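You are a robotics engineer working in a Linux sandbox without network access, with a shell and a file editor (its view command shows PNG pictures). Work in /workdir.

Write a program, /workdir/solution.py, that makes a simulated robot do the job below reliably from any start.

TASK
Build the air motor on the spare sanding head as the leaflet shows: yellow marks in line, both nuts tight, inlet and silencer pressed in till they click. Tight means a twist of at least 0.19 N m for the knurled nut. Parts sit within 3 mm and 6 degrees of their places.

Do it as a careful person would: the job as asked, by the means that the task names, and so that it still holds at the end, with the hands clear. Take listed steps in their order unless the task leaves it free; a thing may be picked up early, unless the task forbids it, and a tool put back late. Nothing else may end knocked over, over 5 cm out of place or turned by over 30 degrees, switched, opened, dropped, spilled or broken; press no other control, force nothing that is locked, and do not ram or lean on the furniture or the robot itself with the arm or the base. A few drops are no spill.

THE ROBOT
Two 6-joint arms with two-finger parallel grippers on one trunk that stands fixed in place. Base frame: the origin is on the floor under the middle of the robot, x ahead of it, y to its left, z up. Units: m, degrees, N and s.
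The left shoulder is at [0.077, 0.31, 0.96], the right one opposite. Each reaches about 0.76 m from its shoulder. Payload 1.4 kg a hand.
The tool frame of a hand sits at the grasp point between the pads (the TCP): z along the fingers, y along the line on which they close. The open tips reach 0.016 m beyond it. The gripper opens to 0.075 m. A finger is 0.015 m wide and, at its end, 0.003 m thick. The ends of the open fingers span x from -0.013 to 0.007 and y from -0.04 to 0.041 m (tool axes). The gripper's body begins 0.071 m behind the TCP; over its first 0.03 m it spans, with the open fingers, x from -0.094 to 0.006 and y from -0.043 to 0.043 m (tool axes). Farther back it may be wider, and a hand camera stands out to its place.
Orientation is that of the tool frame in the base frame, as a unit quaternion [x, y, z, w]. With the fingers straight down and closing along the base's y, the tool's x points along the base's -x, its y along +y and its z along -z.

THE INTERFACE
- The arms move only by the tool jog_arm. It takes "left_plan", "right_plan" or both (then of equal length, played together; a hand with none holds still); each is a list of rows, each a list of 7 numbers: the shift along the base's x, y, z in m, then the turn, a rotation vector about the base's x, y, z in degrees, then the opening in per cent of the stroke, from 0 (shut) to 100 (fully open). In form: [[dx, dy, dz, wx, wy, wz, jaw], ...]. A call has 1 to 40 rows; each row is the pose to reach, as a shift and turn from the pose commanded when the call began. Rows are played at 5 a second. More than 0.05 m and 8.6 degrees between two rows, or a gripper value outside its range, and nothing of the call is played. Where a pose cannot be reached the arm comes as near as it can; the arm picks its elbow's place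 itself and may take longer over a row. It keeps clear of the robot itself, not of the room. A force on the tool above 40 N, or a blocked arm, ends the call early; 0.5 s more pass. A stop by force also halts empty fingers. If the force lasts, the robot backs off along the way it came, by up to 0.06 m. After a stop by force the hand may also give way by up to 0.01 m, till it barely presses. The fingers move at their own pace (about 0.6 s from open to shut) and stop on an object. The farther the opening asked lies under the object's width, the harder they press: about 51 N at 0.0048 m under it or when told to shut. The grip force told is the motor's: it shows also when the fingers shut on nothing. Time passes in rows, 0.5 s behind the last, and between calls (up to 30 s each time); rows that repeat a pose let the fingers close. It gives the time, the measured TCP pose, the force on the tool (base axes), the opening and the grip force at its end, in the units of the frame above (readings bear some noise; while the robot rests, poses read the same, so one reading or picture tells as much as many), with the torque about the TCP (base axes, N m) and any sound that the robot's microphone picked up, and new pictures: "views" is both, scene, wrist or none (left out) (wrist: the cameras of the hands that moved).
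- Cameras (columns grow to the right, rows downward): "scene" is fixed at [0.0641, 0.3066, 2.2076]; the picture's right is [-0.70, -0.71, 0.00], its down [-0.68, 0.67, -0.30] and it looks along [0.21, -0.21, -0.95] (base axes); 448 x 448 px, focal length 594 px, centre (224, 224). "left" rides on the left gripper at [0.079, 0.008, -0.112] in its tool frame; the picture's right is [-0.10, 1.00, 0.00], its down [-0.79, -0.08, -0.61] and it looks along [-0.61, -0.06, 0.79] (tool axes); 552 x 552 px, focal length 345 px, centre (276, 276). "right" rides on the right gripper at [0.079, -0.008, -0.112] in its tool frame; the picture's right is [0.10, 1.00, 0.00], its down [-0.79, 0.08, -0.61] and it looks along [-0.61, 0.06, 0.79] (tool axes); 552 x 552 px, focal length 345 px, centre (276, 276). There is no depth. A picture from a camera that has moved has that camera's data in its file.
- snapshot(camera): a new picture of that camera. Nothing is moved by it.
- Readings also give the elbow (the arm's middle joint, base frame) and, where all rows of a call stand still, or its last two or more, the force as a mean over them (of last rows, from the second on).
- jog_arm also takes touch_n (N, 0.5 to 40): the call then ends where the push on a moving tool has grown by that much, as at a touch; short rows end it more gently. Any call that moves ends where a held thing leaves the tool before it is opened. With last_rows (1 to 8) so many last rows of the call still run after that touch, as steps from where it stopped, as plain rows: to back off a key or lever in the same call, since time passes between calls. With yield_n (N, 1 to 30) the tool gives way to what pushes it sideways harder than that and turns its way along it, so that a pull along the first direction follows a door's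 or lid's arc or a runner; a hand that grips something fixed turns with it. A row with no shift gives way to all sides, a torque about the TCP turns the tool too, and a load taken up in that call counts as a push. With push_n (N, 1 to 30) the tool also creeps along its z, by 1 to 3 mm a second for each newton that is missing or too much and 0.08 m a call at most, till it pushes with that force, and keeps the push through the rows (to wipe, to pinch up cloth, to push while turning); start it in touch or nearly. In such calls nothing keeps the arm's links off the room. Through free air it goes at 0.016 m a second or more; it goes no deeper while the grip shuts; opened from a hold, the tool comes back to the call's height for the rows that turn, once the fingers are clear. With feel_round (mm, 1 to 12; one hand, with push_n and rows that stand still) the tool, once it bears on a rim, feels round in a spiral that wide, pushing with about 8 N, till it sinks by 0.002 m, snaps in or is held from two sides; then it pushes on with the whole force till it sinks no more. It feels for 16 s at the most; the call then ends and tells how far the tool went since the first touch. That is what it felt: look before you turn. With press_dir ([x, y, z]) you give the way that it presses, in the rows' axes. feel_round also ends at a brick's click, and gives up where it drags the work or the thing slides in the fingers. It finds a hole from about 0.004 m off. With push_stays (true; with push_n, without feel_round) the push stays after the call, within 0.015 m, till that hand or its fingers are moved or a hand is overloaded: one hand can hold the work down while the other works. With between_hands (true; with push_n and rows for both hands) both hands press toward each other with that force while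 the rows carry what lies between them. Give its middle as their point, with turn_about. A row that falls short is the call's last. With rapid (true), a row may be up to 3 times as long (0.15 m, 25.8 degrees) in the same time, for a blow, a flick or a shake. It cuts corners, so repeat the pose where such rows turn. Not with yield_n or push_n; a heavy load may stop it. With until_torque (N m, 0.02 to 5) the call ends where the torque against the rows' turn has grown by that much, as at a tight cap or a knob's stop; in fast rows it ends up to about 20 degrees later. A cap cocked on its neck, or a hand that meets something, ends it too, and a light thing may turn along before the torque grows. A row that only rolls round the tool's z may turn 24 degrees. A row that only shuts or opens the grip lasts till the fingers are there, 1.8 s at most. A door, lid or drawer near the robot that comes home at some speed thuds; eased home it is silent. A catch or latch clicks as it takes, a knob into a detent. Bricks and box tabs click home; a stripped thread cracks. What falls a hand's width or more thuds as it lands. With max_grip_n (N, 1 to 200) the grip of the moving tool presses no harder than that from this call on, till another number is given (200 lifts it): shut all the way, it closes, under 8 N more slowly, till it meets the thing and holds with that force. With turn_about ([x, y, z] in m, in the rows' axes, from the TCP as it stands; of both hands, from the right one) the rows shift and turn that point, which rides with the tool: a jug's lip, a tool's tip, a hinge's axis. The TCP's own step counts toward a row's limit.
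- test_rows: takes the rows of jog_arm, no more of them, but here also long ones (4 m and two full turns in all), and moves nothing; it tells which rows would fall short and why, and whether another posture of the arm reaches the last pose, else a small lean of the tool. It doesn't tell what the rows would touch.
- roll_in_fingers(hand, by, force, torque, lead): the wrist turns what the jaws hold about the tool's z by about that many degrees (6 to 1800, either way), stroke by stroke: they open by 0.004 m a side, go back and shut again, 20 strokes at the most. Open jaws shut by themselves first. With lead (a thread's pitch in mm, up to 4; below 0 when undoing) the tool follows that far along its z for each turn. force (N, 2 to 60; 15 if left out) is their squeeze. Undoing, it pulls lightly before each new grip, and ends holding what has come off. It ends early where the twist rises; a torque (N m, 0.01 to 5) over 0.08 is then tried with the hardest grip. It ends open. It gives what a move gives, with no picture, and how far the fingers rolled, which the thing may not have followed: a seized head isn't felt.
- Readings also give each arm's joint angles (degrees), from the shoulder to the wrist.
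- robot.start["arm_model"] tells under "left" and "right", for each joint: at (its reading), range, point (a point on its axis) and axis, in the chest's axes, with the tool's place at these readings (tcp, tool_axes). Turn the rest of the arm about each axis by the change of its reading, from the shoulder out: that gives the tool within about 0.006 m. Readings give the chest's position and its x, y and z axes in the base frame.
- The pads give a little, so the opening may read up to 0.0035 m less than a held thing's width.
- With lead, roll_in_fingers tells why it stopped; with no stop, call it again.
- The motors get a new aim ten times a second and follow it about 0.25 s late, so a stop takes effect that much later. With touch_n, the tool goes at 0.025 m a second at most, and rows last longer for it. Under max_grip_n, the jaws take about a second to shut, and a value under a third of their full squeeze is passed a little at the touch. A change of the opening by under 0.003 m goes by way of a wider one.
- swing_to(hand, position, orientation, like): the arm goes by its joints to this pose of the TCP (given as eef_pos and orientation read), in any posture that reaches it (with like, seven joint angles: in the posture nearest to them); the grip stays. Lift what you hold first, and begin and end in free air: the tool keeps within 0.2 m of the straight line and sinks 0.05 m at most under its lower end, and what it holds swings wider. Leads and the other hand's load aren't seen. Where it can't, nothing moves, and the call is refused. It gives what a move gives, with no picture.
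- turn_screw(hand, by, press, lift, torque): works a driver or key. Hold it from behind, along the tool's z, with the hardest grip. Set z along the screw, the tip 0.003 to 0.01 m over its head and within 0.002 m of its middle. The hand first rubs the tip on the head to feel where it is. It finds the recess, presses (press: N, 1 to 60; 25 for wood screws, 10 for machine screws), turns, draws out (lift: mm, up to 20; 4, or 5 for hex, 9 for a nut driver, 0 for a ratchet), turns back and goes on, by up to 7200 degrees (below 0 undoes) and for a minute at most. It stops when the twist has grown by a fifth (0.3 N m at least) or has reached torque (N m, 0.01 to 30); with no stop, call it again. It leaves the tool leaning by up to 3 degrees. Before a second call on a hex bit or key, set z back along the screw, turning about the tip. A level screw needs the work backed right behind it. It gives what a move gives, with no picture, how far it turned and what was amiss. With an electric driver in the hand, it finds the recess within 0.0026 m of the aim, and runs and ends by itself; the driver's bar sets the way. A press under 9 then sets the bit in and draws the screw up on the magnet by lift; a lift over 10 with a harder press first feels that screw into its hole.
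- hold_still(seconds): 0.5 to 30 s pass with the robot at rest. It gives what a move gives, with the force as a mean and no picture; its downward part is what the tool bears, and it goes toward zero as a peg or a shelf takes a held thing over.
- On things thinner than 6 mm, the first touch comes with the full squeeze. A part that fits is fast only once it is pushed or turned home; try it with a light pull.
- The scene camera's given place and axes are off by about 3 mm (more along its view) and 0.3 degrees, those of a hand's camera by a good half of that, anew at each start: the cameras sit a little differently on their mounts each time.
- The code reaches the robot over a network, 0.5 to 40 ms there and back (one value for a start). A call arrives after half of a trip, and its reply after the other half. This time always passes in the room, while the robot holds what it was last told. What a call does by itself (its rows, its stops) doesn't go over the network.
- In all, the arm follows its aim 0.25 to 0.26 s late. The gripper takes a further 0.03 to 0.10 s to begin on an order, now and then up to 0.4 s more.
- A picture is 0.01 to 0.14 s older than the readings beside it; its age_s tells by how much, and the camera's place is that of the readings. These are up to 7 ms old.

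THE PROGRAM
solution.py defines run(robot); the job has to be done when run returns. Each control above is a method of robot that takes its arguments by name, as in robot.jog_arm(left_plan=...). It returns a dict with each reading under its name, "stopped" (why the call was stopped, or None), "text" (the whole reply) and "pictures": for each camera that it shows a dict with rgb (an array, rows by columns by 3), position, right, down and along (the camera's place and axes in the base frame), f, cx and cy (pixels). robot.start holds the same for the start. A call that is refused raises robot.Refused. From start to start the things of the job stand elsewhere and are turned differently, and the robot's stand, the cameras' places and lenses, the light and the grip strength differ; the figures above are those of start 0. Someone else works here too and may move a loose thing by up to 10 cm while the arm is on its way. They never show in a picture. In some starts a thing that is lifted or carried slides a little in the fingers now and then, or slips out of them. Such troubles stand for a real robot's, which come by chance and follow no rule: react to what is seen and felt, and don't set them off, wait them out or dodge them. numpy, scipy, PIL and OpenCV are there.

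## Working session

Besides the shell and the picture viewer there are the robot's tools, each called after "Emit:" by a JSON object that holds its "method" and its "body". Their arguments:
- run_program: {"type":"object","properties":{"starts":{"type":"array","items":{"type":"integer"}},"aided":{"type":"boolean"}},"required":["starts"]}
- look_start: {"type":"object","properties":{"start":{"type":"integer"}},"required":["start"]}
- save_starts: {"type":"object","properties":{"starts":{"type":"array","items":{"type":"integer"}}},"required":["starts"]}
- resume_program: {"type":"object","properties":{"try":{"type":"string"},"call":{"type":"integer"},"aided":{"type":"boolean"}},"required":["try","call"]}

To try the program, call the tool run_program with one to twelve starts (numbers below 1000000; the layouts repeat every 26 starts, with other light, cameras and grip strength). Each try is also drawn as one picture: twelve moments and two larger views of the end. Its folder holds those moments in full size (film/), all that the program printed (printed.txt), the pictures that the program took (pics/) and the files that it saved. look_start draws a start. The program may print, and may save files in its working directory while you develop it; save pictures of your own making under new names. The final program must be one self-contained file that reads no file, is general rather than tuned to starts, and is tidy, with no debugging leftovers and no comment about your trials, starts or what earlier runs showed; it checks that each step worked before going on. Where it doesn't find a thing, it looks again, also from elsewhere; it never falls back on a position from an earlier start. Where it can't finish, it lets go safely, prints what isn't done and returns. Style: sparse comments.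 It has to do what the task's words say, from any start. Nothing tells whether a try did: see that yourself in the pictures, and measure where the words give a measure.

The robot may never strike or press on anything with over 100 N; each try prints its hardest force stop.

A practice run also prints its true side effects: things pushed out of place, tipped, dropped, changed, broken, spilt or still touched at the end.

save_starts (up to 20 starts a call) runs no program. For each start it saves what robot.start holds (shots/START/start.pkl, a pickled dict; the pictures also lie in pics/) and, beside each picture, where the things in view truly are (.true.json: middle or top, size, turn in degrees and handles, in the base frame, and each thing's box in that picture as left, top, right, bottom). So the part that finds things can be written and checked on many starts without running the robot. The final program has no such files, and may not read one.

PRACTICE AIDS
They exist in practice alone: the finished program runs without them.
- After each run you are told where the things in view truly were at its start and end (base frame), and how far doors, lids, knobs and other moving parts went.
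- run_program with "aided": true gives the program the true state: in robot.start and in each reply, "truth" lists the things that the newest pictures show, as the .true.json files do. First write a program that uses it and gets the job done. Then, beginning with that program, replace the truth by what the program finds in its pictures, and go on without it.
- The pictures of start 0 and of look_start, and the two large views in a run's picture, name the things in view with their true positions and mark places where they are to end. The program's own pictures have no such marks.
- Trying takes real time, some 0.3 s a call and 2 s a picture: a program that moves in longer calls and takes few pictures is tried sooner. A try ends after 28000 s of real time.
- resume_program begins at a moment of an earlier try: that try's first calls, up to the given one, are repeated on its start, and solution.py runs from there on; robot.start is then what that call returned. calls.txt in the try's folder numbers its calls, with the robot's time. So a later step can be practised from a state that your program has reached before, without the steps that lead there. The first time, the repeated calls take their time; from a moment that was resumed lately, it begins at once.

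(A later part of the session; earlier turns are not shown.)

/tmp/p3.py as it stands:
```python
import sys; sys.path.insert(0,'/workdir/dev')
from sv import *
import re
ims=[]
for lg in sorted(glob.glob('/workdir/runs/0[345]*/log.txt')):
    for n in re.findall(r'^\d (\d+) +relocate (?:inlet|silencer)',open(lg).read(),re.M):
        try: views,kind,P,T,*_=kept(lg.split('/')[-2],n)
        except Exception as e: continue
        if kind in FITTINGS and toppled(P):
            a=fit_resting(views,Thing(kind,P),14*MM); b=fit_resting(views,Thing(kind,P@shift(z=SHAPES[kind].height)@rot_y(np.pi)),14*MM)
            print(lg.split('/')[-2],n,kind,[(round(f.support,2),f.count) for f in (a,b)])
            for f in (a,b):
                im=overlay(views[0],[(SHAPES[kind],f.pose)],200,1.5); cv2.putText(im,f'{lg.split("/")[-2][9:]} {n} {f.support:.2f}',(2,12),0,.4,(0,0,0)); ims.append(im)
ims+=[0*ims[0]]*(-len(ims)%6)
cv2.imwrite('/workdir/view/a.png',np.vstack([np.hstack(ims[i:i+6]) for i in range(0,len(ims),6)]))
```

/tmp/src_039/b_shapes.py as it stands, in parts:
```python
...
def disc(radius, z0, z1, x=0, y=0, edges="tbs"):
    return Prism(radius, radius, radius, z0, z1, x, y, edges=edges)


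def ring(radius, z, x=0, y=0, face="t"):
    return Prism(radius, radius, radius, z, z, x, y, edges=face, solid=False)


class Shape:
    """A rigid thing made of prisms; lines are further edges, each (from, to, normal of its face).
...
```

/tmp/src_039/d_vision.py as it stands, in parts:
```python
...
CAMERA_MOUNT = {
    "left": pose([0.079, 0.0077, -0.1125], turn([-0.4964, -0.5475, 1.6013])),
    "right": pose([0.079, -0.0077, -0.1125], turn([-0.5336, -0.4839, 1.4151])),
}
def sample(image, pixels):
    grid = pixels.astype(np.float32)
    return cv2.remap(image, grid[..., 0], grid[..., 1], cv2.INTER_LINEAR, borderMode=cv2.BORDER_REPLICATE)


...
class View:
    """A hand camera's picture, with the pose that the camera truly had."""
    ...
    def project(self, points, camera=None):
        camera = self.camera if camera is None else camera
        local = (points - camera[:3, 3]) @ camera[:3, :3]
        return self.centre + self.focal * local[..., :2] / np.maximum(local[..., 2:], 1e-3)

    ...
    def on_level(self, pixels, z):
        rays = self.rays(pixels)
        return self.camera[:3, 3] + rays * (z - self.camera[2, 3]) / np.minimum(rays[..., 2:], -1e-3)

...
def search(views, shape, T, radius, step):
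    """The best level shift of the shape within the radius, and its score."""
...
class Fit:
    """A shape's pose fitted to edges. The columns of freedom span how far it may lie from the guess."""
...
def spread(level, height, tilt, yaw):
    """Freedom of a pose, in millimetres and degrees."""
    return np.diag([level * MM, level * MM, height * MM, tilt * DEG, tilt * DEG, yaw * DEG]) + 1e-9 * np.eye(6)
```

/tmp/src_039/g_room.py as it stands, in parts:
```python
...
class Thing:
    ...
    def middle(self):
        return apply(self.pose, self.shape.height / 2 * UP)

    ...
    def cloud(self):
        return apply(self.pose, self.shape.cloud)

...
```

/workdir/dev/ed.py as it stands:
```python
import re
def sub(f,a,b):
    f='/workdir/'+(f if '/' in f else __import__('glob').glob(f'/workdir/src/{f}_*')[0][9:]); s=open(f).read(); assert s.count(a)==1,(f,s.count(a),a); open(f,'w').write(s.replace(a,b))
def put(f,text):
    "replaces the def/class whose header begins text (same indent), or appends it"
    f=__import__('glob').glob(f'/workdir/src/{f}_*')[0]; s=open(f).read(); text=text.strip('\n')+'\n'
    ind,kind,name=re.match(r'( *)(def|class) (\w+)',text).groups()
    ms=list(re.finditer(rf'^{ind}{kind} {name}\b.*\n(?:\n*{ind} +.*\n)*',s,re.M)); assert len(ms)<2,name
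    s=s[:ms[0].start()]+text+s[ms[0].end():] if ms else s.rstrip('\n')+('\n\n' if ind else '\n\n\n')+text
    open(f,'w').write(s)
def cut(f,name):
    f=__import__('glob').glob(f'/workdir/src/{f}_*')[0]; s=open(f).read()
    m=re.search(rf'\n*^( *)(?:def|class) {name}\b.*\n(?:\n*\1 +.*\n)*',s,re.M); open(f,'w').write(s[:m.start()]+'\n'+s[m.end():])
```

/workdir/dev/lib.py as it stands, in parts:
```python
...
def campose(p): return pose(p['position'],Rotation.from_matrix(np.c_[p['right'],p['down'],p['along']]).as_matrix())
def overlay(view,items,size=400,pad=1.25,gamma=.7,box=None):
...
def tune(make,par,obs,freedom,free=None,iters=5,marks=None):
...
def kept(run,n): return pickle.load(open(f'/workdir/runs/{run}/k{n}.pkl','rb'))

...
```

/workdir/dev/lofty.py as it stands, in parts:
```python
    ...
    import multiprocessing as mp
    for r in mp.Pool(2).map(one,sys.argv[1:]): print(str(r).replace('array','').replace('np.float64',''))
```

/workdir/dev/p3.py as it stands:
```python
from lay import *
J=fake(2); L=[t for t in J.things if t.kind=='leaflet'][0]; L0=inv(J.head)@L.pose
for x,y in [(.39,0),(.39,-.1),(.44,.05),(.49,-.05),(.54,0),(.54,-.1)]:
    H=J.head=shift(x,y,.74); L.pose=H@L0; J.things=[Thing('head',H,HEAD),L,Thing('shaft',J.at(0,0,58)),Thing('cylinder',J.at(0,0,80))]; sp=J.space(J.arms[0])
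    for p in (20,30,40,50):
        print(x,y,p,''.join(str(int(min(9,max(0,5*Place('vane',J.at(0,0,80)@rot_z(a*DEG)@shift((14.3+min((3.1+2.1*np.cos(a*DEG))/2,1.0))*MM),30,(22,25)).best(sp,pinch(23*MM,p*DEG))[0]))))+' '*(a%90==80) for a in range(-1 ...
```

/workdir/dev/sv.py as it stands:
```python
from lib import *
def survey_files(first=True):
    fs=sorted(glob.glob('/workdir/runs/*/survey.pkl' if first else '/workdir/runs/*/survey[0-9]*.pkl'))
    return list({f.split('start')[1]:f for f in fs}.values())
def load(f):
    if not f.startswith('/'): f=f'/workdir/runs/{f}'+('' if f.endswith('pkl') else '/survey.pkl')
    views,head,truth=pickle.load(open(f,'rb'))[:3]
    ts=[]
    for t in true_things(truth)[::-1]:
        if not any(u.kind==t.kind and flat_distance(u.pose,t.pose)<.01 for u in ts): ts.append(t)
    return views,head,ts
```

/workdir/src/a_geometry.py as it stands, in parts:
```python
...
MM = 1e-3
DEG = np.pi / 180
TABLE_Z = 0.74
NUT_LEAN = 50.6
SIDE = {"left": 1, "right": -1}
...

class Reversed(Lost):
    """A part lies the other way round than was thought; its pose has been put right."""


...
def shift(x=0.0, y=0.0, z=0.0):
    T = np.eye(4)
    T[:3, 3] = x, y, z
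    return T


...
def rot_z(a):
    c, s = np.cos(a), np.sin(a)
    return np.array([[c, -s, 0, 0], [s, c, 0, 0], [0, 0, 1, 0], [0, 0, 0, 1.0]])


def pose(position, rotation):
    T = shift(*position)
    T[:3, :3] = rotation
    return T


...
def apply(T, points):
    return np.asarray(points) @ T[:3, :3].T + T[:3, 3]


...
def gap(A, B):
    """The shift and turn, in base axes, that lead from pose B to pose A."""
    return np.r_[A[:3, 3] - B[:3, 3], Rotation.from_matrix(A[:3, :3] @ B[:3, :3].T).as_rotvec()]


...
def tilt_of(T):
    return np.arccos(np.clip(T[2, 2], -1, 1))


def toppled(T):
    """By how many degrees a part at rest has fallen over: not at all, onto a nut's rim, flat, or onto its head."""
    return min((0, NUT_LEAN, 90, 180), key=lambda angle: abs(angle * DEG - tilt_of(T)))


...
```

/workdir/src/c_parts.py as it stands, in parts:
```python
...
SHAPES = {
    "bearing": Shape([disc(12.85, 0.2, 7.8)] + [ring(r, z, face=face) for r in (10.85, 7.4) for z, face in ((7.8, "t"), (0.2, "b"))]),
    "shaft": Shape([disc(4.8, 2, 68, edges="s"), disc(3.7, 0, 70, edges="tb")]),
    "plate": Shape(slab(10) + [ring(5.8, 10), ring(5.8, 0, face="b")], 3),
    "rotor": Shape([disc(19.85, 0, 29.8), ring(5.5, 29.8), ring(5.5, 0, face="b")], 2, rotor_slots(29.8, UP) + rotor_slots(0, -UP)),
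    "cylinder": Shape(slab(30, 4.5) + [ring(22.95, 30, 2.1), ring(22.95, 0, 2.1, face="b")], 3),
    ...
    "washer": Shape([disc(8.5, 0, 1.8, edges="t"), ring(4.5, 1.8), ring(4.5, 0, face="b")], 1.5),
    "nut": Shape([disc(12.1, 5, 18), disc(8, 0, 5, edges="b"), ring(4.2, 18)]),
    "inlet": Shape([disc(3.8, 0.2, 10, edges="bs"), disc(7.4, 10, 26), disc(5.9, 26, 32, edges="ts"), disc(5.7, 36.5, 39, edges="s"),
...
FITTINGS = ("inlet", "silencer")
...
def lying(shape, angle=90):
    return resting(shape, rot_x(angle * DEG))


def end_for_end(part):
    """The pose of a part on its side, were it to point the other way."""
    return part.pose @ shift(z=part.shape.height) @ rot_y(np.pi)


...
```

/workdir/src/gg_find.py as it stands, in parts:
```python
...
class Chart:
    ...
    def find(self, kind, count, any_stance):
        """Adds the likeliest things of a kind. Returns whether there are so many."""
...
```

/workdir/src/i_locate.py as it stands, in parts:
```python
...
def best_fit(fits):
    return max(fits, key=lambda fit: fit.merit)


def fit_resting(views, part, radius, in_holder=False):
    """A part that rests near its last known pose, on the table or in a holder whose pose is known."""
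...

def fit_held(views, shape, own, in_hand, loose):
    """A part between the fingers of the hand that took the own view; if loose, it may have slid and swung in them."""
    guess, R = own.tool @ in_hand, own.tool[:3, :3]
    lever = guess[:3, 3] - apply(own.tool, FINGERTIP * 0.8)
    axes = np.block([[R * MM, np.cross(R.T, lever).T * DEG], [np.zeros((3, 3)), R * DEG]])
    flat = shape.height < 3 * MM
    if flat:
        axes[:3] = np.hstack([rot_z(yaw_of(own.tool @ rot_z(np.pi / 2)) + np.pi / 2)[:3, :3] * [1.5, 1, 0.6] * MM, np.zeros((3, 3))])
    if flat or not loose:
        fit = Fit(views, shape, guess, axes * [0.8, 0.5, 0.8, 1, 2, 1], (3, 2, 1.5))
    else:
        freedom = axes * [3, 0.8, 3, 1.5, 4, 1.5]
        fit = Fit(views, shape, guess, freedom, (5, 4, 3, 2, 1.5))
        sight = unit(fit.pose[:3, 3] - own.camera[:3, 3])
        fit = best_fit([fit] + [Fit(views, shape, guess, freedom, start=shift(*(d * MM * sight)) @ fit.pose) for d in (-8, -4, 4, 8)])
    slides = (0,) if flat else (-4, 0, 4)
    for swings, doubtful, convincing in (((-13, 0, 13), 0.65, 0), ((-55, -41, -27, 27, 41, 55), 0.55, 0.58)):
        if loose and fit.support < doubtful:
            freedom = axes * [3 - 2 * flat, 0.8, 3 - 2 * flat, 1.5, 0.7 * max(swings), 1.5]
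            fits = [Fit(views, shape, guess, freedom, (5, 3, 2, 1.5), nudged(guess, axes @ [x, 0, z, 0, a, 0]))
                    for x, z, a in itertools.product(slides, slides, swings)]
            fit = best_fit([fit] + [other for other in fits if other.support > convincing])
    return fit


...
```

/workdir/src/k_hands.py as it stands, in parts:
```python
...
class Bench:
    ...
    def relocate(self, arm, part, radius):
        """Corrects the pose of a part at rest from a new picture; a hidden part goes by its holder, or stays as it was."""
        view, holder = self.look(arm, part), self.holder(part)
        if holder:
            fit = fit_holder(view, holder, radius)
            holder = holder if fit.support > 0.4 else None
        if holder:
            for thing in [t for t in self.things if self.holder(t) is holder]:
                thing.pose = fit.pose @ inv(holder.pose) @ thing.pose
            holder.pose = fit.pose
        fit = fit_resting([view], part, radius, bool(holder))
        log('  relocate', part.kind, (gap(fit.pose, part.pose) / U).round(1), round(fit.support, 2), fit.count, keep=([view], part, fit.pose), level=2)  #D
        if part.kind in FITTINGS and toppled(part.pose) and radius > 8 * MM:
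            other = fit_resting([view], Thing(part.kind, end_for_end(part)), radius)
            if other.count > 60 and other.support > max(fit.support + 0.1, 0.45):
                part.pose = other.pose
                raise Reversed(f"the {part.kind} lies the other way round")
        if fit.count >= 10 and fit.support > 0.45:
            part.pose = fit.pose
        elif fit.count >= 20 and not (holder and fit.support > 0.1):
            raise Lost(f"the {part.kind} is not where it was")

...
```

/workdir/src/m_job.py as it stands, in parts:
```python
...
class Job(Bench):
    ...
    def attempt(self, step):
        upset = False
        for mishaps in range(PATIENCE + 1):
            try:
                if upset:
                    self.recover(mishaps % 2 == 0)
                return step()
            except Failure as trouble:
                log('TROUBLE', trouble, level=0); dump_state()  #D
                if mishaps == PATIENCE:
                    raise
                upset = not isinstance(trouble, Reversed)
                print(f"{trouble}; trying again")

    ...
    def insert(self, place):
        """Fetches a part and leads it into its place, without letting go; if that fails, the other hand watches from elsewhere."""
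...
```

View /workdir/view/a.png

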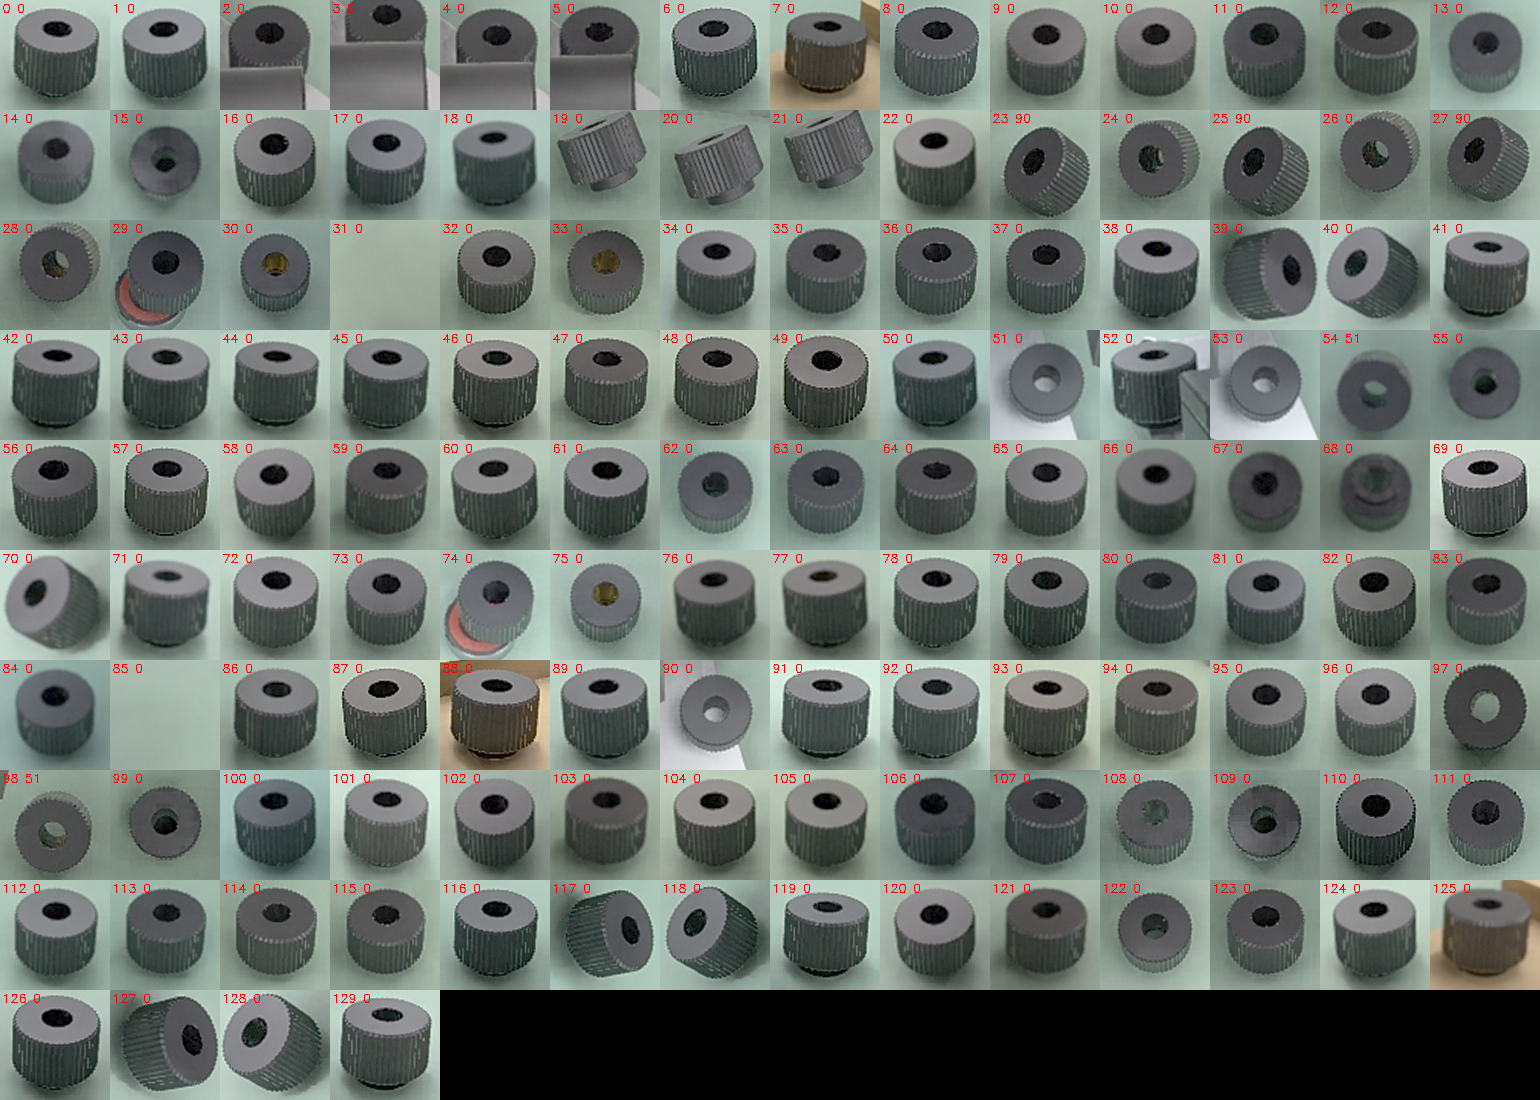

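```bash
cd /workdir/dev; export BG=1; python3 - <<'E'
from ed import *
sub('c','disc(8, 0, 5, edges="b"), ring(4.2, 18)])','disc(8, 0, 5, edges="b"), ring(4.2, 18), ring(4.2, 0, face="b")])')
E
cat > /tmp/p5.py <<'E'
import sys; sys.path.insert(0,'/workdir/dev')
from sv import *
from PIL import Image
out=pickle.load(open('/tmp/nuts.pkl','rb'))
for n,px in (('837',(275,175)),('736',(280,213)),('682',(262,250)),('785',(277,236))):
    f=f'/workdir/runs/053_start195/pics/{n}_right'; p=json.load(open(f+'.json')); p['rgb']=np.array(Image.open(f+'.png').convert('RGB'))
    v=View(p,campose(p),CAMERA_MOUNT['right'],.043); c=v.on_level(px,.751)
    out.append(('195',n,[v],shift(*c[:2],.74),None))
def one(i):
    r,n,views,P,T=out[i]; sh=SHAPES['nut']; part=Thing('nut',P); t0=time.time()
    fit=fit_resting(views,part,14*MM); part.pose=fit.pose
    spot=shift(*part.middle[:2],Thing('nut',P).cloud[:,2].min()); res={}
    for ang in (0,180,90,NUT_LEAN):
        fits=[]
        for yaw in range(0,360 if ang%180 else 1,30):
            G=spot@rot_z(yaw*DEG)@lying(sh,ang)
            fits.append(Fit(views,sh,G,spread(6,2.5,.5,12*(ang%180>0)),start=search(views,sh,G,8*MM,.8*MM)[0]))
        f=best_fit(fits); res[ang]=(round(float(f.support),2),f.count,round(f.merit))
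    return i,n,toppled(P),(round(float(fit.support),2),fit.count,round(fit.merit)),res,round(time.time()-t0,1)
import multiprocessing as mp
R=mp.Pool(2).map(one,range(len(out)))
pickle.dump(R,open('/tmp/nutres.pkl','wb'))
d=[]
for i,n,tp,f,res,t in R:
    o=max(v[0] for k,v in res.items() if k!=tp); d.append(o-f[0])
    if o>f[0]-.06 or i>129: print(i,n,tp,f,res,t)
print(np.percentile(d,[10,50,75]))
E
python3 /tmp/p5.py
```

```text
2 704 0 (0.0, 0, 0) {0: (0.0, 0, -1), 180: (0.0, 0, -1), 90: (0.0, 0, -1), 50.6: (0.0, 0, -1)} 0.3
4 780 0 (0.0, 0, 0) {0: (0.0, 0, -1), 180: (0.03, 0, 0), 90: (0.0, 0, -1), 50.6: (0.0, 0, -1)} 0.2
5 818 0 (0.0, 0, 0) {0: (0.0, 0, -1), 180: (0.05, 0, 0), 90: (0.0, 0, -1), 50.6: (0.0, 0, -1)} 0.2
19 509 0 (0.39, 84, -1) {0: (0.38, 84, -2), 180: (0.4, 96, 0), 90: (0.53, 98, 13), 50.6: (0.52, 90, 10)} 0.7
20 549 0 (0.44, 84, 4) {0: (0.36, 84, -3), 180: (0.4, 96, 0), 90: (0.49, 88, 8), 50.6: (0.49, 90, 8)} 0.7
21 587 0 (0.42, 83, 1) {0: (0.43, 84, 2), 180: (0.37, 96, -3), 90: (0.49, 96, 9), 50.6: (0.59, 64, 12)} 0.7
23 754 90 (0.45, 85, 4) {0: (0.34, 82, -5), 180: (0.3, 98, -10), 90: (0.44, 96, 4), 50.6: (0.57, 64, 10)} 0.7
24 792 0 (0.43, 79, 3) {0: (0.33, 79, -6), 180: (0.3, 103, -10), 90: (0.52, 55, 6), 50.6: (0.7, 78, 23)} 0.6
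25 830 90 (0.39, 85, -1) {0: (0.34, 80, -5), 180: (0.29, 98, -10), 90: (0.51, 96, 11), 50.6: (0.55, 87, 13)} 0.7
26 868 0 (0.53, 78, 10) {0: (0.55, 78, 12), 180: (0.38, 102, -2), 90: (0.43, 96, 3), 50.6: (0.66, 79, 20)} 0.6
27 908 90 (0.43, 95, 2) {0: (0.29, 79, -9), 180: (0.36, 103, -4), 90: (0.46, 89, 5), 50.6: (0.57, 86, 14)} 0.7
28 948 0 (0.57, 78, 13) {0: (0.5, 78, 8), 180: (0.43, 102, 3), 90: (0.42, 91, 1), 50.6: (0.67, 78, 21)} 0.7
31 557 0 (0.0, 79, -32) {0: (0.0, 79, -32), 180: (0.0, 100, -40), 90: (0.0, 55, -22), 50.6: (0.0, 55, -22)} 0.8
54 551 50.6 (0.62, 78, 17) {0: (0.6, 78, 15), 180: (0.36, 102, -4), 90: (0.35, 91, -4), 50.6: (0.58, 78, 14)} 0.8
85 742 0 (0.0, 84, -34) {0: (0.0, 84, -34), 180: (0.0, 96, -38), 90: (0.0, 57, -23), 50.6: (0.0, 55, -22)} 0.4
97 479 0 (0.35, 79, -4) {0: (0.36, 79, -3), 180: (0.38, 98, -3), 90: (0.39, 96, -1), 50.6: (0.92, 64, 33)} 0.6
130 837 0 (0.66, 79, 20) {0: (0.65, 79, 19), 180: (0.68, 98, 27), 90: (0.52, 87, 10), 50.6: (0.61, 64, 13)} 0.3
131 736 0 (0.45, 77, 4) {0: (0.46, 77, 4), 180: (0.36, 102, -4), 90: (0.59, 95, 18), 50.6: (0.53, 78, 10)} 0.3
132 682 0 (0.92, 52, 27) {0: (0.79, 52, 20), 180: (0.45, 76, 3), 90: (0.33, 56, -4), 50.6: (0.51, 88, 9)} 0.3
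133 785 0 (0.45, 73, 4) {0: (0.4, 73, 0), 180: (0.37, 97, -3), 90: (0.66, 55, 14), 50.6: (0.47, 91, 7)} 0.3
[-0.37  -0.285 -0.2  ]
```

```bash
cd /workdir/dev; export BG=1; cat > /tmp/p6.py <<'E'
exec(open('/tmp/p5.py').read().split('def one')[0])
f=f'/workdir/runs/053_start195/pics/839_right'; p=json.load(open(f+'.json')); p['rgb']=np.array(Image.open(f+'.png').convert('RGB'))
v=View(p,campose(p),CAMERA_MOUNT['right'],.043); out.append(('195','839',[v],shift(*v.on_level((273,240),.751)[:2],.74),None))
R={r[0]:r for r in pickle.load(open('/tmp/nutres.pkl','rb'))}; rows=[]
for i,(r,n,views,P,T) in enumerate(out):
    if toppled(P): continue
    fit=fit_resting(views,Thing('nut',P),14*MM); v=views[0]
    if fit.support<.45: continue
    pts=np.array([[apply(fit.pose@rot_z(a*DEG),np.array([rr,0,18])*MM) for rr in (6,7,8,9,10)] for a in range(0,360,15)])
    L=2*np.log(sample(v.tones,v.project(pts)).mean(-1))
    rows.append((round(float(np.ptp(np.percentile(L,(7,93)))),2),i,round(float(fit.support),2),round(R[i][4][180][0]-R[i][3][0],2) if i in R else None))
print(sorted(rows)[::-1][:22]); print(np.percentile([r[0] for r in rows],[50,75,90])); print(sorted([(r[3],r[1]) for r in rows if r[3] is not None])[::-1][:12])
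E
python3 /tmp/p6.py
```

```text
[(0.87, 134, 0.62, None), (0.76, 130, 0.66, 0.02), (0.69, 15, 0.83, -0.23), (0.68, 109, 0.86, -0.33), (0.64, 133, 0.45, -0.08), (0.55, 14, 0.83, -0.35), (0.53, 68, 0.75, -0.07), (0.44, 51, 0.89, -0.27), (0.41, 53, 0.83, -0.37), (0.41, 29, 0.9, -0.41), (0.38, 122, 0.99, -0.36), (0.37, 33, 0.86, -0.31), (0.34, 39, 0.85, -0.43), (0.33, 56, 0.77, -0.39), (0.31, 90, 0.91, -0.31), (0.31, 10, 0.82, -0.32), (0.3, 110, 0.77, -0.28), (0.3, 84, 0.87, -0.35), (0.3, 82, 0.81, -0.41), (0.3, 74, 0.88, -0.34), (0.29, 100, 0.91, -0.51), (0.29, 16, 0.8, -0.3)]
[0.13  0.23  0.346]
[(0.02, 130), (-0.07, 68), (-0.08, 133), (-0.14, 28), (-0.15, 26), (-0.19, 55), (-0.2, 121), (-0.21, 99), (-0.23, 108), (-0.23, 15), (-0.25, 48), (-0.26, 103)]
```

```bash
cd /workdir/dev; export BG=1; python3 - <<'E'
from ed import *
sub('a','''class Reversed(Lost):
    """A part lies the other way round than was thought; its pose has been put right."""''','''class Misjudged(Lost):
    """A part rests in another way than was thought; its pose has been put right."""''')
sub('m','isinstance(trouble, Reversed)','isinstance(trouble, Misjudged)')
sub('i','''def fit_held(views''','''def other_stance(views, part, fit, radius):
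    """The pose of a nut or a fallen fitting, if it plainly rests in another way than the fit has it."""
    def conviction(fit):
        # The edges of a nut's upturned collar are faint, black on black.
        return fit.support + 0.13 * (toppled(fit.pose) == 180)

    guesses = [end_for_end(part)] * (part.kind in FITTINGS and toppled(part.pose) > 0)
    if part.kind == "nut" and conviction(fit) < 0.82:
        guesses = [shift(*part.middle[:2], part.cloud[:, 2].min()) @ rot_z(yaw * DEG) @ lying(part.shape, angle)
                   for angle in (0, NUT_LEAN, 90, 180) for yaw in range(0, 360 if angle % 180 else 1, 18)]
    others = [fit_resting(views, Thing(part.kind, T), radius) for T in guesses]
    best = max((other for other in others if other.count > 45), key=conviction, default=fit)
    other_stance.why = conviction(fit), conviction(best), toppled(best.pose), best.pose[:3, 2] @ part.pose[:3, 2]  #D
    return best.pose if conviction(best) > max(conviction(fit) + 0.04, 0.5) and best.pose[:3, 2] @ fit.pose[:3, 2] < 0.97 else None


def fit_held(views''')
sub('k','''        if part.kind in FITTINGS and toppled(part.pose) and radius > 8 * MM:
            other = fit_resting([view], Thing(part.kind, end_for_end(part)), radius)
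            if other.count > 60 and other.support > max(fit.support + 0.1, 0.45):
                part.pose = other.pose
                raise Reversed(f"the {part.kind} lies the other way round")
''','''        stance = other_stance([view], part, fit, radius) if radius > 8 * MM else None
        if stance is not None:
            part.pose = stance
            raise Misjudged(f"the {part.kind} lies otherwise than it seemed")
''')
E
cat > /tmp/p7.py <<'E'
exec(open('/tmp/p5.py').read().split('def one')[0])
def one(i):
    r,n,views,P,T=out[i]; part=Thing('nut',P); t0=time.time()
    fit=fit_resting(views,part,14*MM); S=other_stance(views,part,fit,14*MM); why=other_stance.why; im=again=None
    if S is not None:
        im=overlay(views[0],[(part.shape,S)],200,1.4,gamma=.5); cv2.putText(im,f'{i} {toppled(P):.0f}>{toppled(S):.0f} {why[0]:.2f} {why[1]:.2f}',(2,12),0,.45,(0,0,0))
        part.pose=S; again=other_stance(views,part,fit_resting(views,part,14*MM),14*MM) is not None
    return i,np.round(why,2),again,round(time.time()-t0,1),im
import multiprocessing as mp
R=mp.Pool(2).map(one,range(len(out)),1)
for r in R:
    if r[1][0]<.82 and r[1][0]>.1: print(*r[:4])
ims=[r[4] for r in R if r[4] is not None]; ims+=[0*ims[0]]*(-len(ims)%7)
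cv2.imwrite('/workdir/view/a.png',np.vstack([np.hstack(ims[i:i+7]) for i in range(0,len(ims),7)]))
E
python3 /tmp/p7.py
```

```text
6 [0.75 0.75 0.   1.  ] None 7.8
7 [0.74 0.78 0.   1.  ] None 6.2
11 [0.81 0.81 0.   1.  ] None 7.6
16 [0.8 0.8 0.  1. ] None 7.4
19 [  0.39   0.61 180.    -1.  ] False 16.1
20 [ 0.44  0.6  50.6   0.63] False 16.0
21 [ 0.42  0.59 50.6   0.64] False 16.3
23 [ 0.45  0.57 50.6   0.76] False 14.6
24 [ 0.43  0.69 50.6   0.64] False 15.1
25 [ 0.39  0.61 50.6   0.41] False 15.1
26 [ 0.53  0.65 50.6   0.64] False 15.0
27 [ 0.43  0.56 50.6  -0.28] False 15.2
28 [ 0.57  0.65 50.6   0.63] False 15.0
46 [0.79 0.79 0.   1.  ] None 7.5
49 [0.75 0.75 0.   1.  ] None 8.3
54 [ 0.62  0.62 50.6   0.99] None 7.5
56 [0.77 0.77 0.   1.  ] None 7.5
57 [0.79 0.79 0.   1.  ] None 6.3
68 [  0.75   0.82 180.    -1.  ] False 15.2
69 [0.8 0.8 0.  1. ] None 7.4
70 [0.78 0.78 0.   1.  ] None 5.9
71 [0.81 0.81 0.   1.  ] None 6.3
79 [0.79 0.79 0.   1.  ] None 7.4
82 [0.81 0.81 0.   1.  ] None 7.8
87 [0.76 0.76 0.   1.  ] None 7.1
88 [0.77 0.78 0.   1.  ] None 5.9
92 [0.75 0.75 0.   1.  ] None 7.0
94 [0.8 0.8 0.  1. ] None 6.3
97 [ 0.35  0.93 50.6   0.64] False 7.0
98 [ 0.64  0.64 50.6   0.99] None 7.2
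102 [0.8 0.8 0.  1. ] None 6.8
103 [0.79 0.79 0.   1.  ] None 6.3
106 [0.8 0.8 0.  1. ] None 6.7
110 [0.77 0.77 0.   1.  ] None 6.8
116 [0.8 0.8 0.  1. ] None 7.6
118 [0.78 0.78 0.   1.  ] None 4.9
121 [0.75 0.75 0.   1.  ] None 6.9
125 [0.8  0.79 0.   1.  ] None 6.2
126 [0.77 0.77 0.   1.  ] None 7.9
128 [0.78 0.78 0.   1.  ] None 5.3
129 [0.78 0.78 0.   1.  ] None 6.4
130 [  0.66   0.82 180.    -1.  ] False 5.6
131 [ 0.45  0.62 90.   -0.  ] False 11.1
133 [ 0.45  0.75 90.   -0.  ] False 10.7
```

View /workdir/view/a.png

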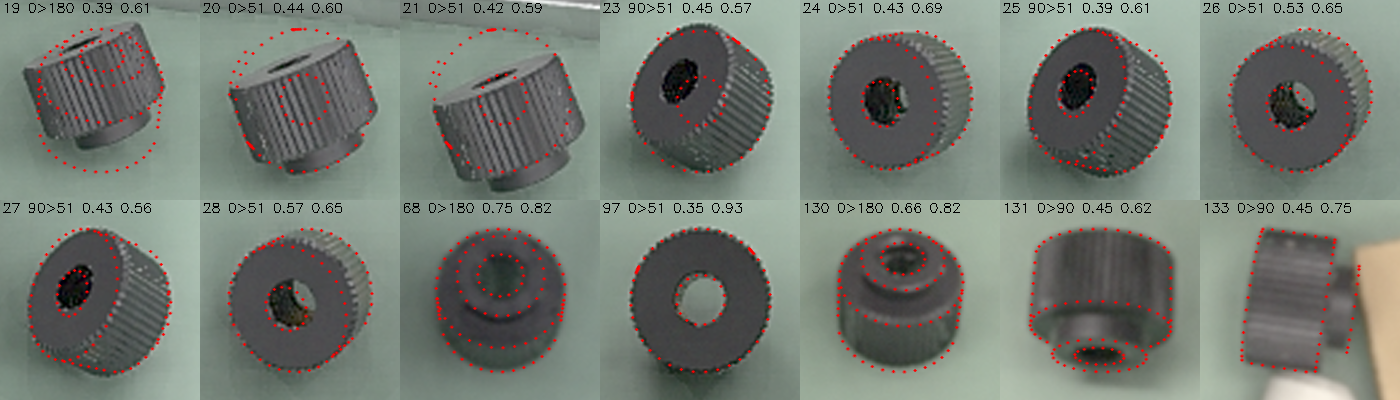

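```bash
cd /workdir/dev; export BG=1; cat > /tmp/p8.py <<'E'
exec(open('/tmp/p5.py').read().split('def one')[0])
def one(i):
    r,n,views,P,T=out[i]; part=Thing('nut',P); sh=part.shape; fits=[]
    for ang in range(20,100,10):
        for yaw in range(0,360,12):
            G=shift(*part.middle[:2],part.cloud[:,2].min())@rot_z(yaw*DEG)@lying(sh,ang)
            G=search(views,sh,G,14*MM,.8*MM)[0]
            fits.append(Fit(views,sh,G,spread(7,7,8,8),(5,4,3,2,1.5)))
    f=max(fits,key=lambda f:f.support); S=f.pose
    im=overlay(views[0],[(part.shape,S)],200,1.4,gamma=.5); cv2.putText(im,f'{i} {tilt_of(S)/DEG:.0f} {f.support:.2f} {(Thing("nut",S).cloud[:,2].min()-part.cloud[:,2].min())/MM:.0f}',(2,12),0,.45,(0,0,0))
    print(i,r,n,(Thing('nut',S).middle-part.middle).round(3))
    return im
import multiprocessing as mp
ims=mp.Pool(2).map(one,[19,20,21,23,24,25,26,27,28,54,97,98,131,133],1)
cv2.imwrite('/workdir/view/a.png',np.vstack([np.hstack(ims[i:i+7]) for i in range(0,len(ims),7)]))
E
python3 /tmp/p8.py
```

```text
20 035_start58 549 [ 0.004 -0.004  0.005]
23 035_start58 754 [ 0.    -0.002  0.   ]
24 035_start58 792 [ 0.005 -0.003  0.003]
26 035_start58 868 [ 0.003 -0.001  0.003]
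28 035_start58 948 [ 0.002 -0.001  0.003]
97 044_start136 479 [0.    0.001 0.004]
131 195 736 [0.    0.002 0.006]
19 035_start58 509 [ 0.003 -0.004  0.005]
21 035_start58 587 [ 0.003 -0.004  0.006]
25 035_start58 830 [-0.    -0.002 -0.   ]
27 035_start58 908 [0.003 0.    0.001]
54 037_start84 551 [-0.    -0.001 -0.001]
98 044_start136 519 [-0.     0.     0.001]
133 195 785 [-0.003 -0.001  0.007]
```

View /workdir/view/a.png

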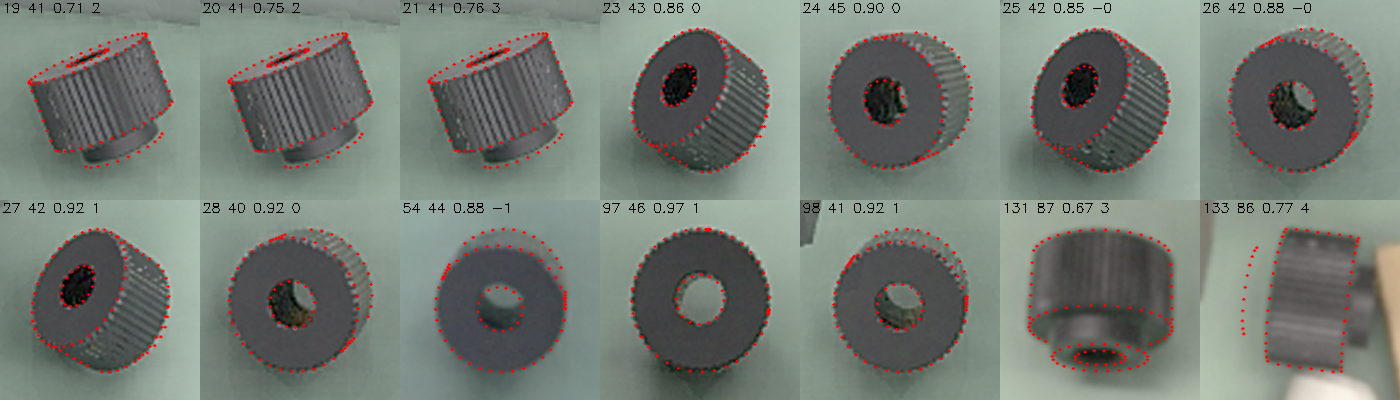

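```bash
cd /workdir/dev; export BG=1; python3 - <<'E'
from ed import *
sub('a','NUT_LEAN = 50.6','NUT_LEAN = 42')
sub('c','disc(8, 0, 5, edges="b")','disc(7, 0, 5, edges="bs")')
E
cat > /tmp/p9.py <<'E'
exec(open('/tmp/p5.py').read().split('def one')[0])
obs=[]
for i in [19,20,21,131,133,130,68,0,7,41,42,44,69,77,88,91,92,119,125,129]:
    r,n,views,P,T=out[i]; part=Thing('nut',P); fit=fit_resting(views,part,14*MM); S=other_stance(views,part,fit,14*MM) if i in(19,20,21,131,133,130,68) else None
    obs.append([views,fit.pose if S is None else S]); print(i,toppled(obs[-1][1]),end='; ')
make=lambda R,z0,z1,r,c0,h,hb:Shape([disc(R,z0,z1),disc(r,c0,z0,edges='bs'),ring(h,z1),ring(hb,c0,face='b')])
tune(make,dict(R=12.1,z0=5.01,z1=18,r=7.01,c0=.01,h=4.2,hb=4.2),obs,spread(5,2.5,1.5,4),free=['R','z0','r','c0','h','hb'])
E
python3 /tmp/p9.py; sed -i 's/if r\[1\]\[0\]<.82 and r\[1\]\[0\]>.1:/if r[2] is not None or .1<r[1][0]<.74:/' /tmp/p7.py; python3 /tmp/p7.py; python3 /tmp/p5.py >/dev/null; python3 /tmp/p6.py | tail -1
```

```text
19 42; 20 42; 21 42; 131 90; 133 90; 130 180; 68 0; 0 0; 7 0; 41 0; 42 0; 44 0; 69 0; 77 0; 88 0; 91 0; 92 0; 119 0; 125 0; 129 0; {'R': 11.49, 'z0': 5.39, 'z1': 18.0, 'r': 7.38, 'c0': 0.93, 'h': 4.17, 'hb': 3.98} support [0.36 0.65]
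19 [ 0.4   0.79 42.    0.75] False 15.8
20 [ 0.4   0.82 42.    0.75] False 15.7
21 [ 0.43  0.79 42.    0.75] False 15.7
23 [ 0.42  0.83 42.    0.16] False 7.3
24 [ 0.43  0.8  42.    0.74] False 7.3
25 [ 0.4   0.85 42.    0.23] False 7.3
26 [ 0.53  0.89 42.    0.74] False 7.2
27 [ 0.45  0.92 42.   -0.09] False 7.4
28 [ 0.57  0.87 42.    0.74] False 7.6
54 [ 0.62  0.84 42.    0.99] None 8.0
97 [ 0.36  0.95 42.    0.74] False 7.7
98 [ 0.64  0.91 42.    0.99] None 7.7
130 [  0.66   0.77 180.    -1.  ] False 11.2
131 [ 0.45  0.68 90.    0.  ] False 11.3
133 [ 0.45  0.74 90.   -0.  ] False 10.8
[(-0.01, 130), (-0.11, 133), (-0.13, 26), (-0.16, 68), (-0.16, 28), (-0.2, 55), (-0.21, 99), (-0.23, 109), (-0.23, 108), (-0.25, 106), (-0.25, 83), (-0.26, 95)]
```

View /workdir/view/a.png

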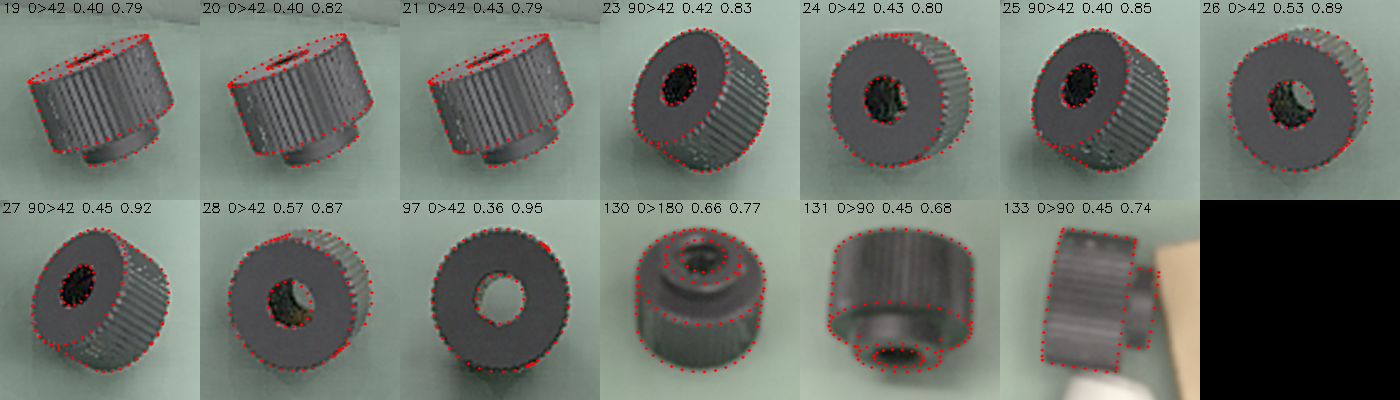

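```bash
cd /workdir/dev; export BG=1; cat > /tmp/p10.py <<'E'
exec(open('/tmp/p5.py').read().split('def one')[0])
f=f'/workdir/runs/053_start195/pics/839_right'; p=json.load(open(f+'.json')); p['rgb']=np.array(Image.open(f+'.png').convert('RGB'))
v=View(p,campose(p),CAMERA_MOUNT['right'],.043); out.append(('195','839',[v],shift(*v.on_level((273,240),.751)[:2],.74),None))
side={}
for i in (131,133,19):
    part=Thing('nut',out[i][3]); side[i]=other_stance(out[i][2],part,fit_resting(out[i][2],part,14*MM),14*MM)
def run(a):
    r,c0,e,hb=a
    sh=Shape([disc(12.1,5,18),disc(r,c0,5,edges=e),ring(4.2,18),ring(hb,0,face='b')]); SHAPES['nut']=sh
    def sup(i,T): return fit_resting(out[i][2],Thing('nut',T),14*MM).support
    d=lambda i:round(float(sup(i,out[i][3]@lying(sh,180))-sup(i,out[i][3])),2)
    return a,[d(i) for i in (68,130,134)],sorted(d(i) for i in (55,99,109,108,106,83,95,121,15,48,103,6,7))[-3:],[(round(float(sup(i,T)),2),round(float(sup(i,end_for_end(Thing('nut',T)))),2)) for i,T in side.items()]
import multiprocessing as mp
for x in mp.Pool(2).map(run,list(itertools.product((7.4,7.7,8),(0,.5,1),('b','bs'),(4.2,))),1): print(*x)
E
python3 /tmp/p10.py; grep -n "self.height" ../src/b_shapes.py
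```

```text
(7.4, 0, 'b', 4.2) [-0.11, -0.02, -0.04] [-0.18, -0.16, -0.12] [(0.68, 0.62), (0.74, 0.7), (0.73, 0.67)]
(7.4, 0, 'bs', 4.2) [-0.13, -0.01, -0.07] [-0.21, -0.2, -0.14] [(0.66, 0.62), (0.77, 0.65), (0.73, 0.63)]
(7.4, 0.5, 'b', 4.2) [-0.08, -0.05, -0.0] [-0.18, -0.16, -0.12] [(0.73, 0.61), (0.77, 0.67), (0.78, 0.64)]
(7.4, 0.5, 'bs', 4.2) [-0.09, -0.06, -0.02] [-0.21, -0.2, -0.14] [(0.73, 0.61), (0.78, 0.62), (0.8, 0.6)]
(7.4, 1, 'b', 4.2) [-0.07, -0.01, -0.01] [-0.16, -0.14, -0.11] [(0.74, 0.6), (0.73, 0.67), (0.77, 0.64)]
(7.4, 1, 'bs', 4.2) [-0.09, -0.02, -0.0] [-0.2, -0.17, -0.14] [(0.75, 0.6), (0.74, 0.62), (0.76, 0.6)]
(7.7, 0, 'b', 4.2) [-0.05, -0.03, -0.08] [-0.21, -0.19, -0.15] [(0.67, 0.59), (0.71, 0.71), (0.7, 0.65)]
(7.7, 0, 'bs', 4.2) [-0.07, -0.04, -0.08] [-0.23, -0.23, -0.18] [(0.67, 0.59), (0.75, 0.66), (0.7, 0.61)]
(7.7, 0.5, 'b', 4.2) [-0.05, -0.02, -0.04] [-0.2, -0.2, -0.16] [(0.76, 0.62), (0.76, 0.69), (0.77, 0.62)]
(7.7, 0.5, 'bs', 4.2) [-0.07, -0.05, -0.06] [-0.23, -0.22, -0.17] [(0.74, 0.62), (0.77, 0.65), (0.78, 0.58)]
(7.7, 1, 'b', 4.2) [-0.06, -0.01, 0.05] [-0.2, -0.19, -0.15] [(0.77, 0.61), (0.7, 0.65), (0.75, 0.62)]
(7.7, 1, 'bs', 4.2) [-0.07, -0.02, 0.04] [-0.23, -0.22, -0.17] [(0.77, 0.61), (0.72, 0.6), (0.76, 0.53)]
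(8, 0, 'b', 4.2) [-0.06, 0.03, -0.05] [-0.2, -0.19, -0.16] [(0.67, 0.59), (0.72, 0.71), (0.66, 0.64)]
(8, 0, 'bs', 4.2) [-0.09, 0.01, -0.05] [-0.22, -0.21, -0.19] [(0.64, 0.59), (0.69, 0.67), (0.65, 0.61)]
(8, 0.5, 'b', 4.2) [-0.05, 0.04, -0.0] [-0.2, -0.2, -0.18] [(0.73, 0.6), (0.77, 0.69), (0.75, 0.61)]
(8, 0.5, 'bs', 4.2) [-0.07, 0.01, -0.02] [-0.22, -0.22, -0.19] [(0.71, 0.6), (0.7, 0.65), (0.74, 0.58)]
(8, 1, 'b', 4.2) [-0.04, 0.05, 0.05] [-0.2, -0.19, -0.18] [(0.75, 0.62), (0.71, 0.64), (0.75, 0.61)]
(8, 1, 'bs', 4.2) [-0.07, 0.02, 0.03] [-0.23, -0.23, -0.19] [(0.74, 0.62), (0.67, 0.6), (0.72, 0.53)]
102:        self.height = max((p.z1 for p in self.solids), default=0)
152:        return np.maximum.reduceat(self.heights(points), self.first, axis=1).min(1)
155:        here, there = self.heights(points) - grow - MM, self.heights(eye) - grow - MM
```

```bash
cd /workdir/dev; export BG=1; python3 - <<'E'
from ed import *
sub('c','''    "nut": Shape([disc(12.1, 5, 18), disc(7, 0, 5, edges="bs"), ring(4.2, 18), ring(4.2, 0, face="b")]),''','''    "nut": Shape([disc(12.1, 5, 18), disc(8, 1, 5, edges="bs"), disc(6.6, 0, 1, edges=""), ring(4.2, 18), ring(4.2, 0, face="b")]),''')
E
cat > /tmp/p11.py <<'E'
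import sys; sys.path.insert(0,'/workdir/dev')
from sv import *
import re
old=Shape([disc(12.1, 5, 18), disc(8, 0, 5, edges="b"), ring(4.2, 18)]); new=SHAPES['nut']; D={'held':[],'inspect':[]}
for lg in sorted(glob.glob('/workdir/runs/044*/log.txt')):
    txt=open(lg).read(); txt=txt[txt.find('STEP 15'):txt.find('STEP 19')]
    for n,w in re.findall(r'^\d (\d+) +(held|inspect)',txt,re.M):
        views,kind,P,T,*_=kept(lg.split('/')[-2],n)
        if kind=='nut':
            a,b=(Fit(views,s,T,spread(.7,1.5,1.5,3) if w=='inspect' else spread(2,2,2,2)) for s in (old,new)); D[w].append([*(gap(b.pose,a.pose)/U)[:5],a.support,b.support])
for w,d in D.items(): print(w,len(d),'\n',np.percentile(d,[0,10,50,90,100],axis=0).round(2))
E
python3 /tmp/p11.py & python3 /tmp/p7.py > /tmp/o7; wait; cat /tmp/o7; python3 /tmp/p3.py | sed 's/np.float64//g' | tail -17 | cut -c1-80 | head -0
```

```text
held 48 
 [[-0.54 -0.59 -0.54 -1.   -0.5   0.61  0.68]
 [-0.1  -0.15 -0.42 -0.3  -0.15  0.68  0.74]
 [ 0.06  0.   -0.14 -0.01  0.06  0.75  0.83]
 [ 0.26  0.2   0.    0.2   0.35  0.83  0.87]
 [ 0.41  0.39  0.18  0.65  1.14  0.92  0.92]]
inspect 137 
 [[-0.23 -0.24 -0.71 -0.47 -0.81  0.64  0.65]
 [-0.08 -0.05 -0.16 -0.11 -0.1   0.71  0.75]
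 [-0.    0.01 -0.05  0.    0.    0.8   0.83]
 [ 0.05  0.13  0.    0.12  0.14  0.89  0.91]
 [ 0.16  0.29  0.16  2.03  0.69  0.99  0.99]]
19 [ 0.4   0.71 42.    0.75] False 18.7
20 [ 0.4   0.77 42.    0.75] False 17.5
21 [ 0.43  0.79 42.    0.75] False 17.6
23 [ 0.4   0.83 42.    0.16] False 8.4
24 [ 0.43  0.8  42.    0.74] False 8.2
25 [ 0.42  0.86 42.    0.23] False 8.1
26 [ 0.53  0.89 42.    0.74] False 8.2
27 [ 0.45  0.92 42.   -0.09] False 8.3
28 [ 0.57  0.87 42.    0.74] False 8.2
54 [ 0.62  0.84 42.    0.99] None 7.9
68 [  0.75   0.81 180.    -1.  ] False 15.9
97 [ 0.36  0.97 42.    0.74] False 8.1
98 [ 0.64  0.91 42.    0.99] None 7.8
130 [  0.66   0.81 180.    -1.  ] False 11.2
131 [ 0.45  0.71 90.    0.  ] False 11.1
133 [ 0.45  0.68 90.    0.  ] False 10.1
```

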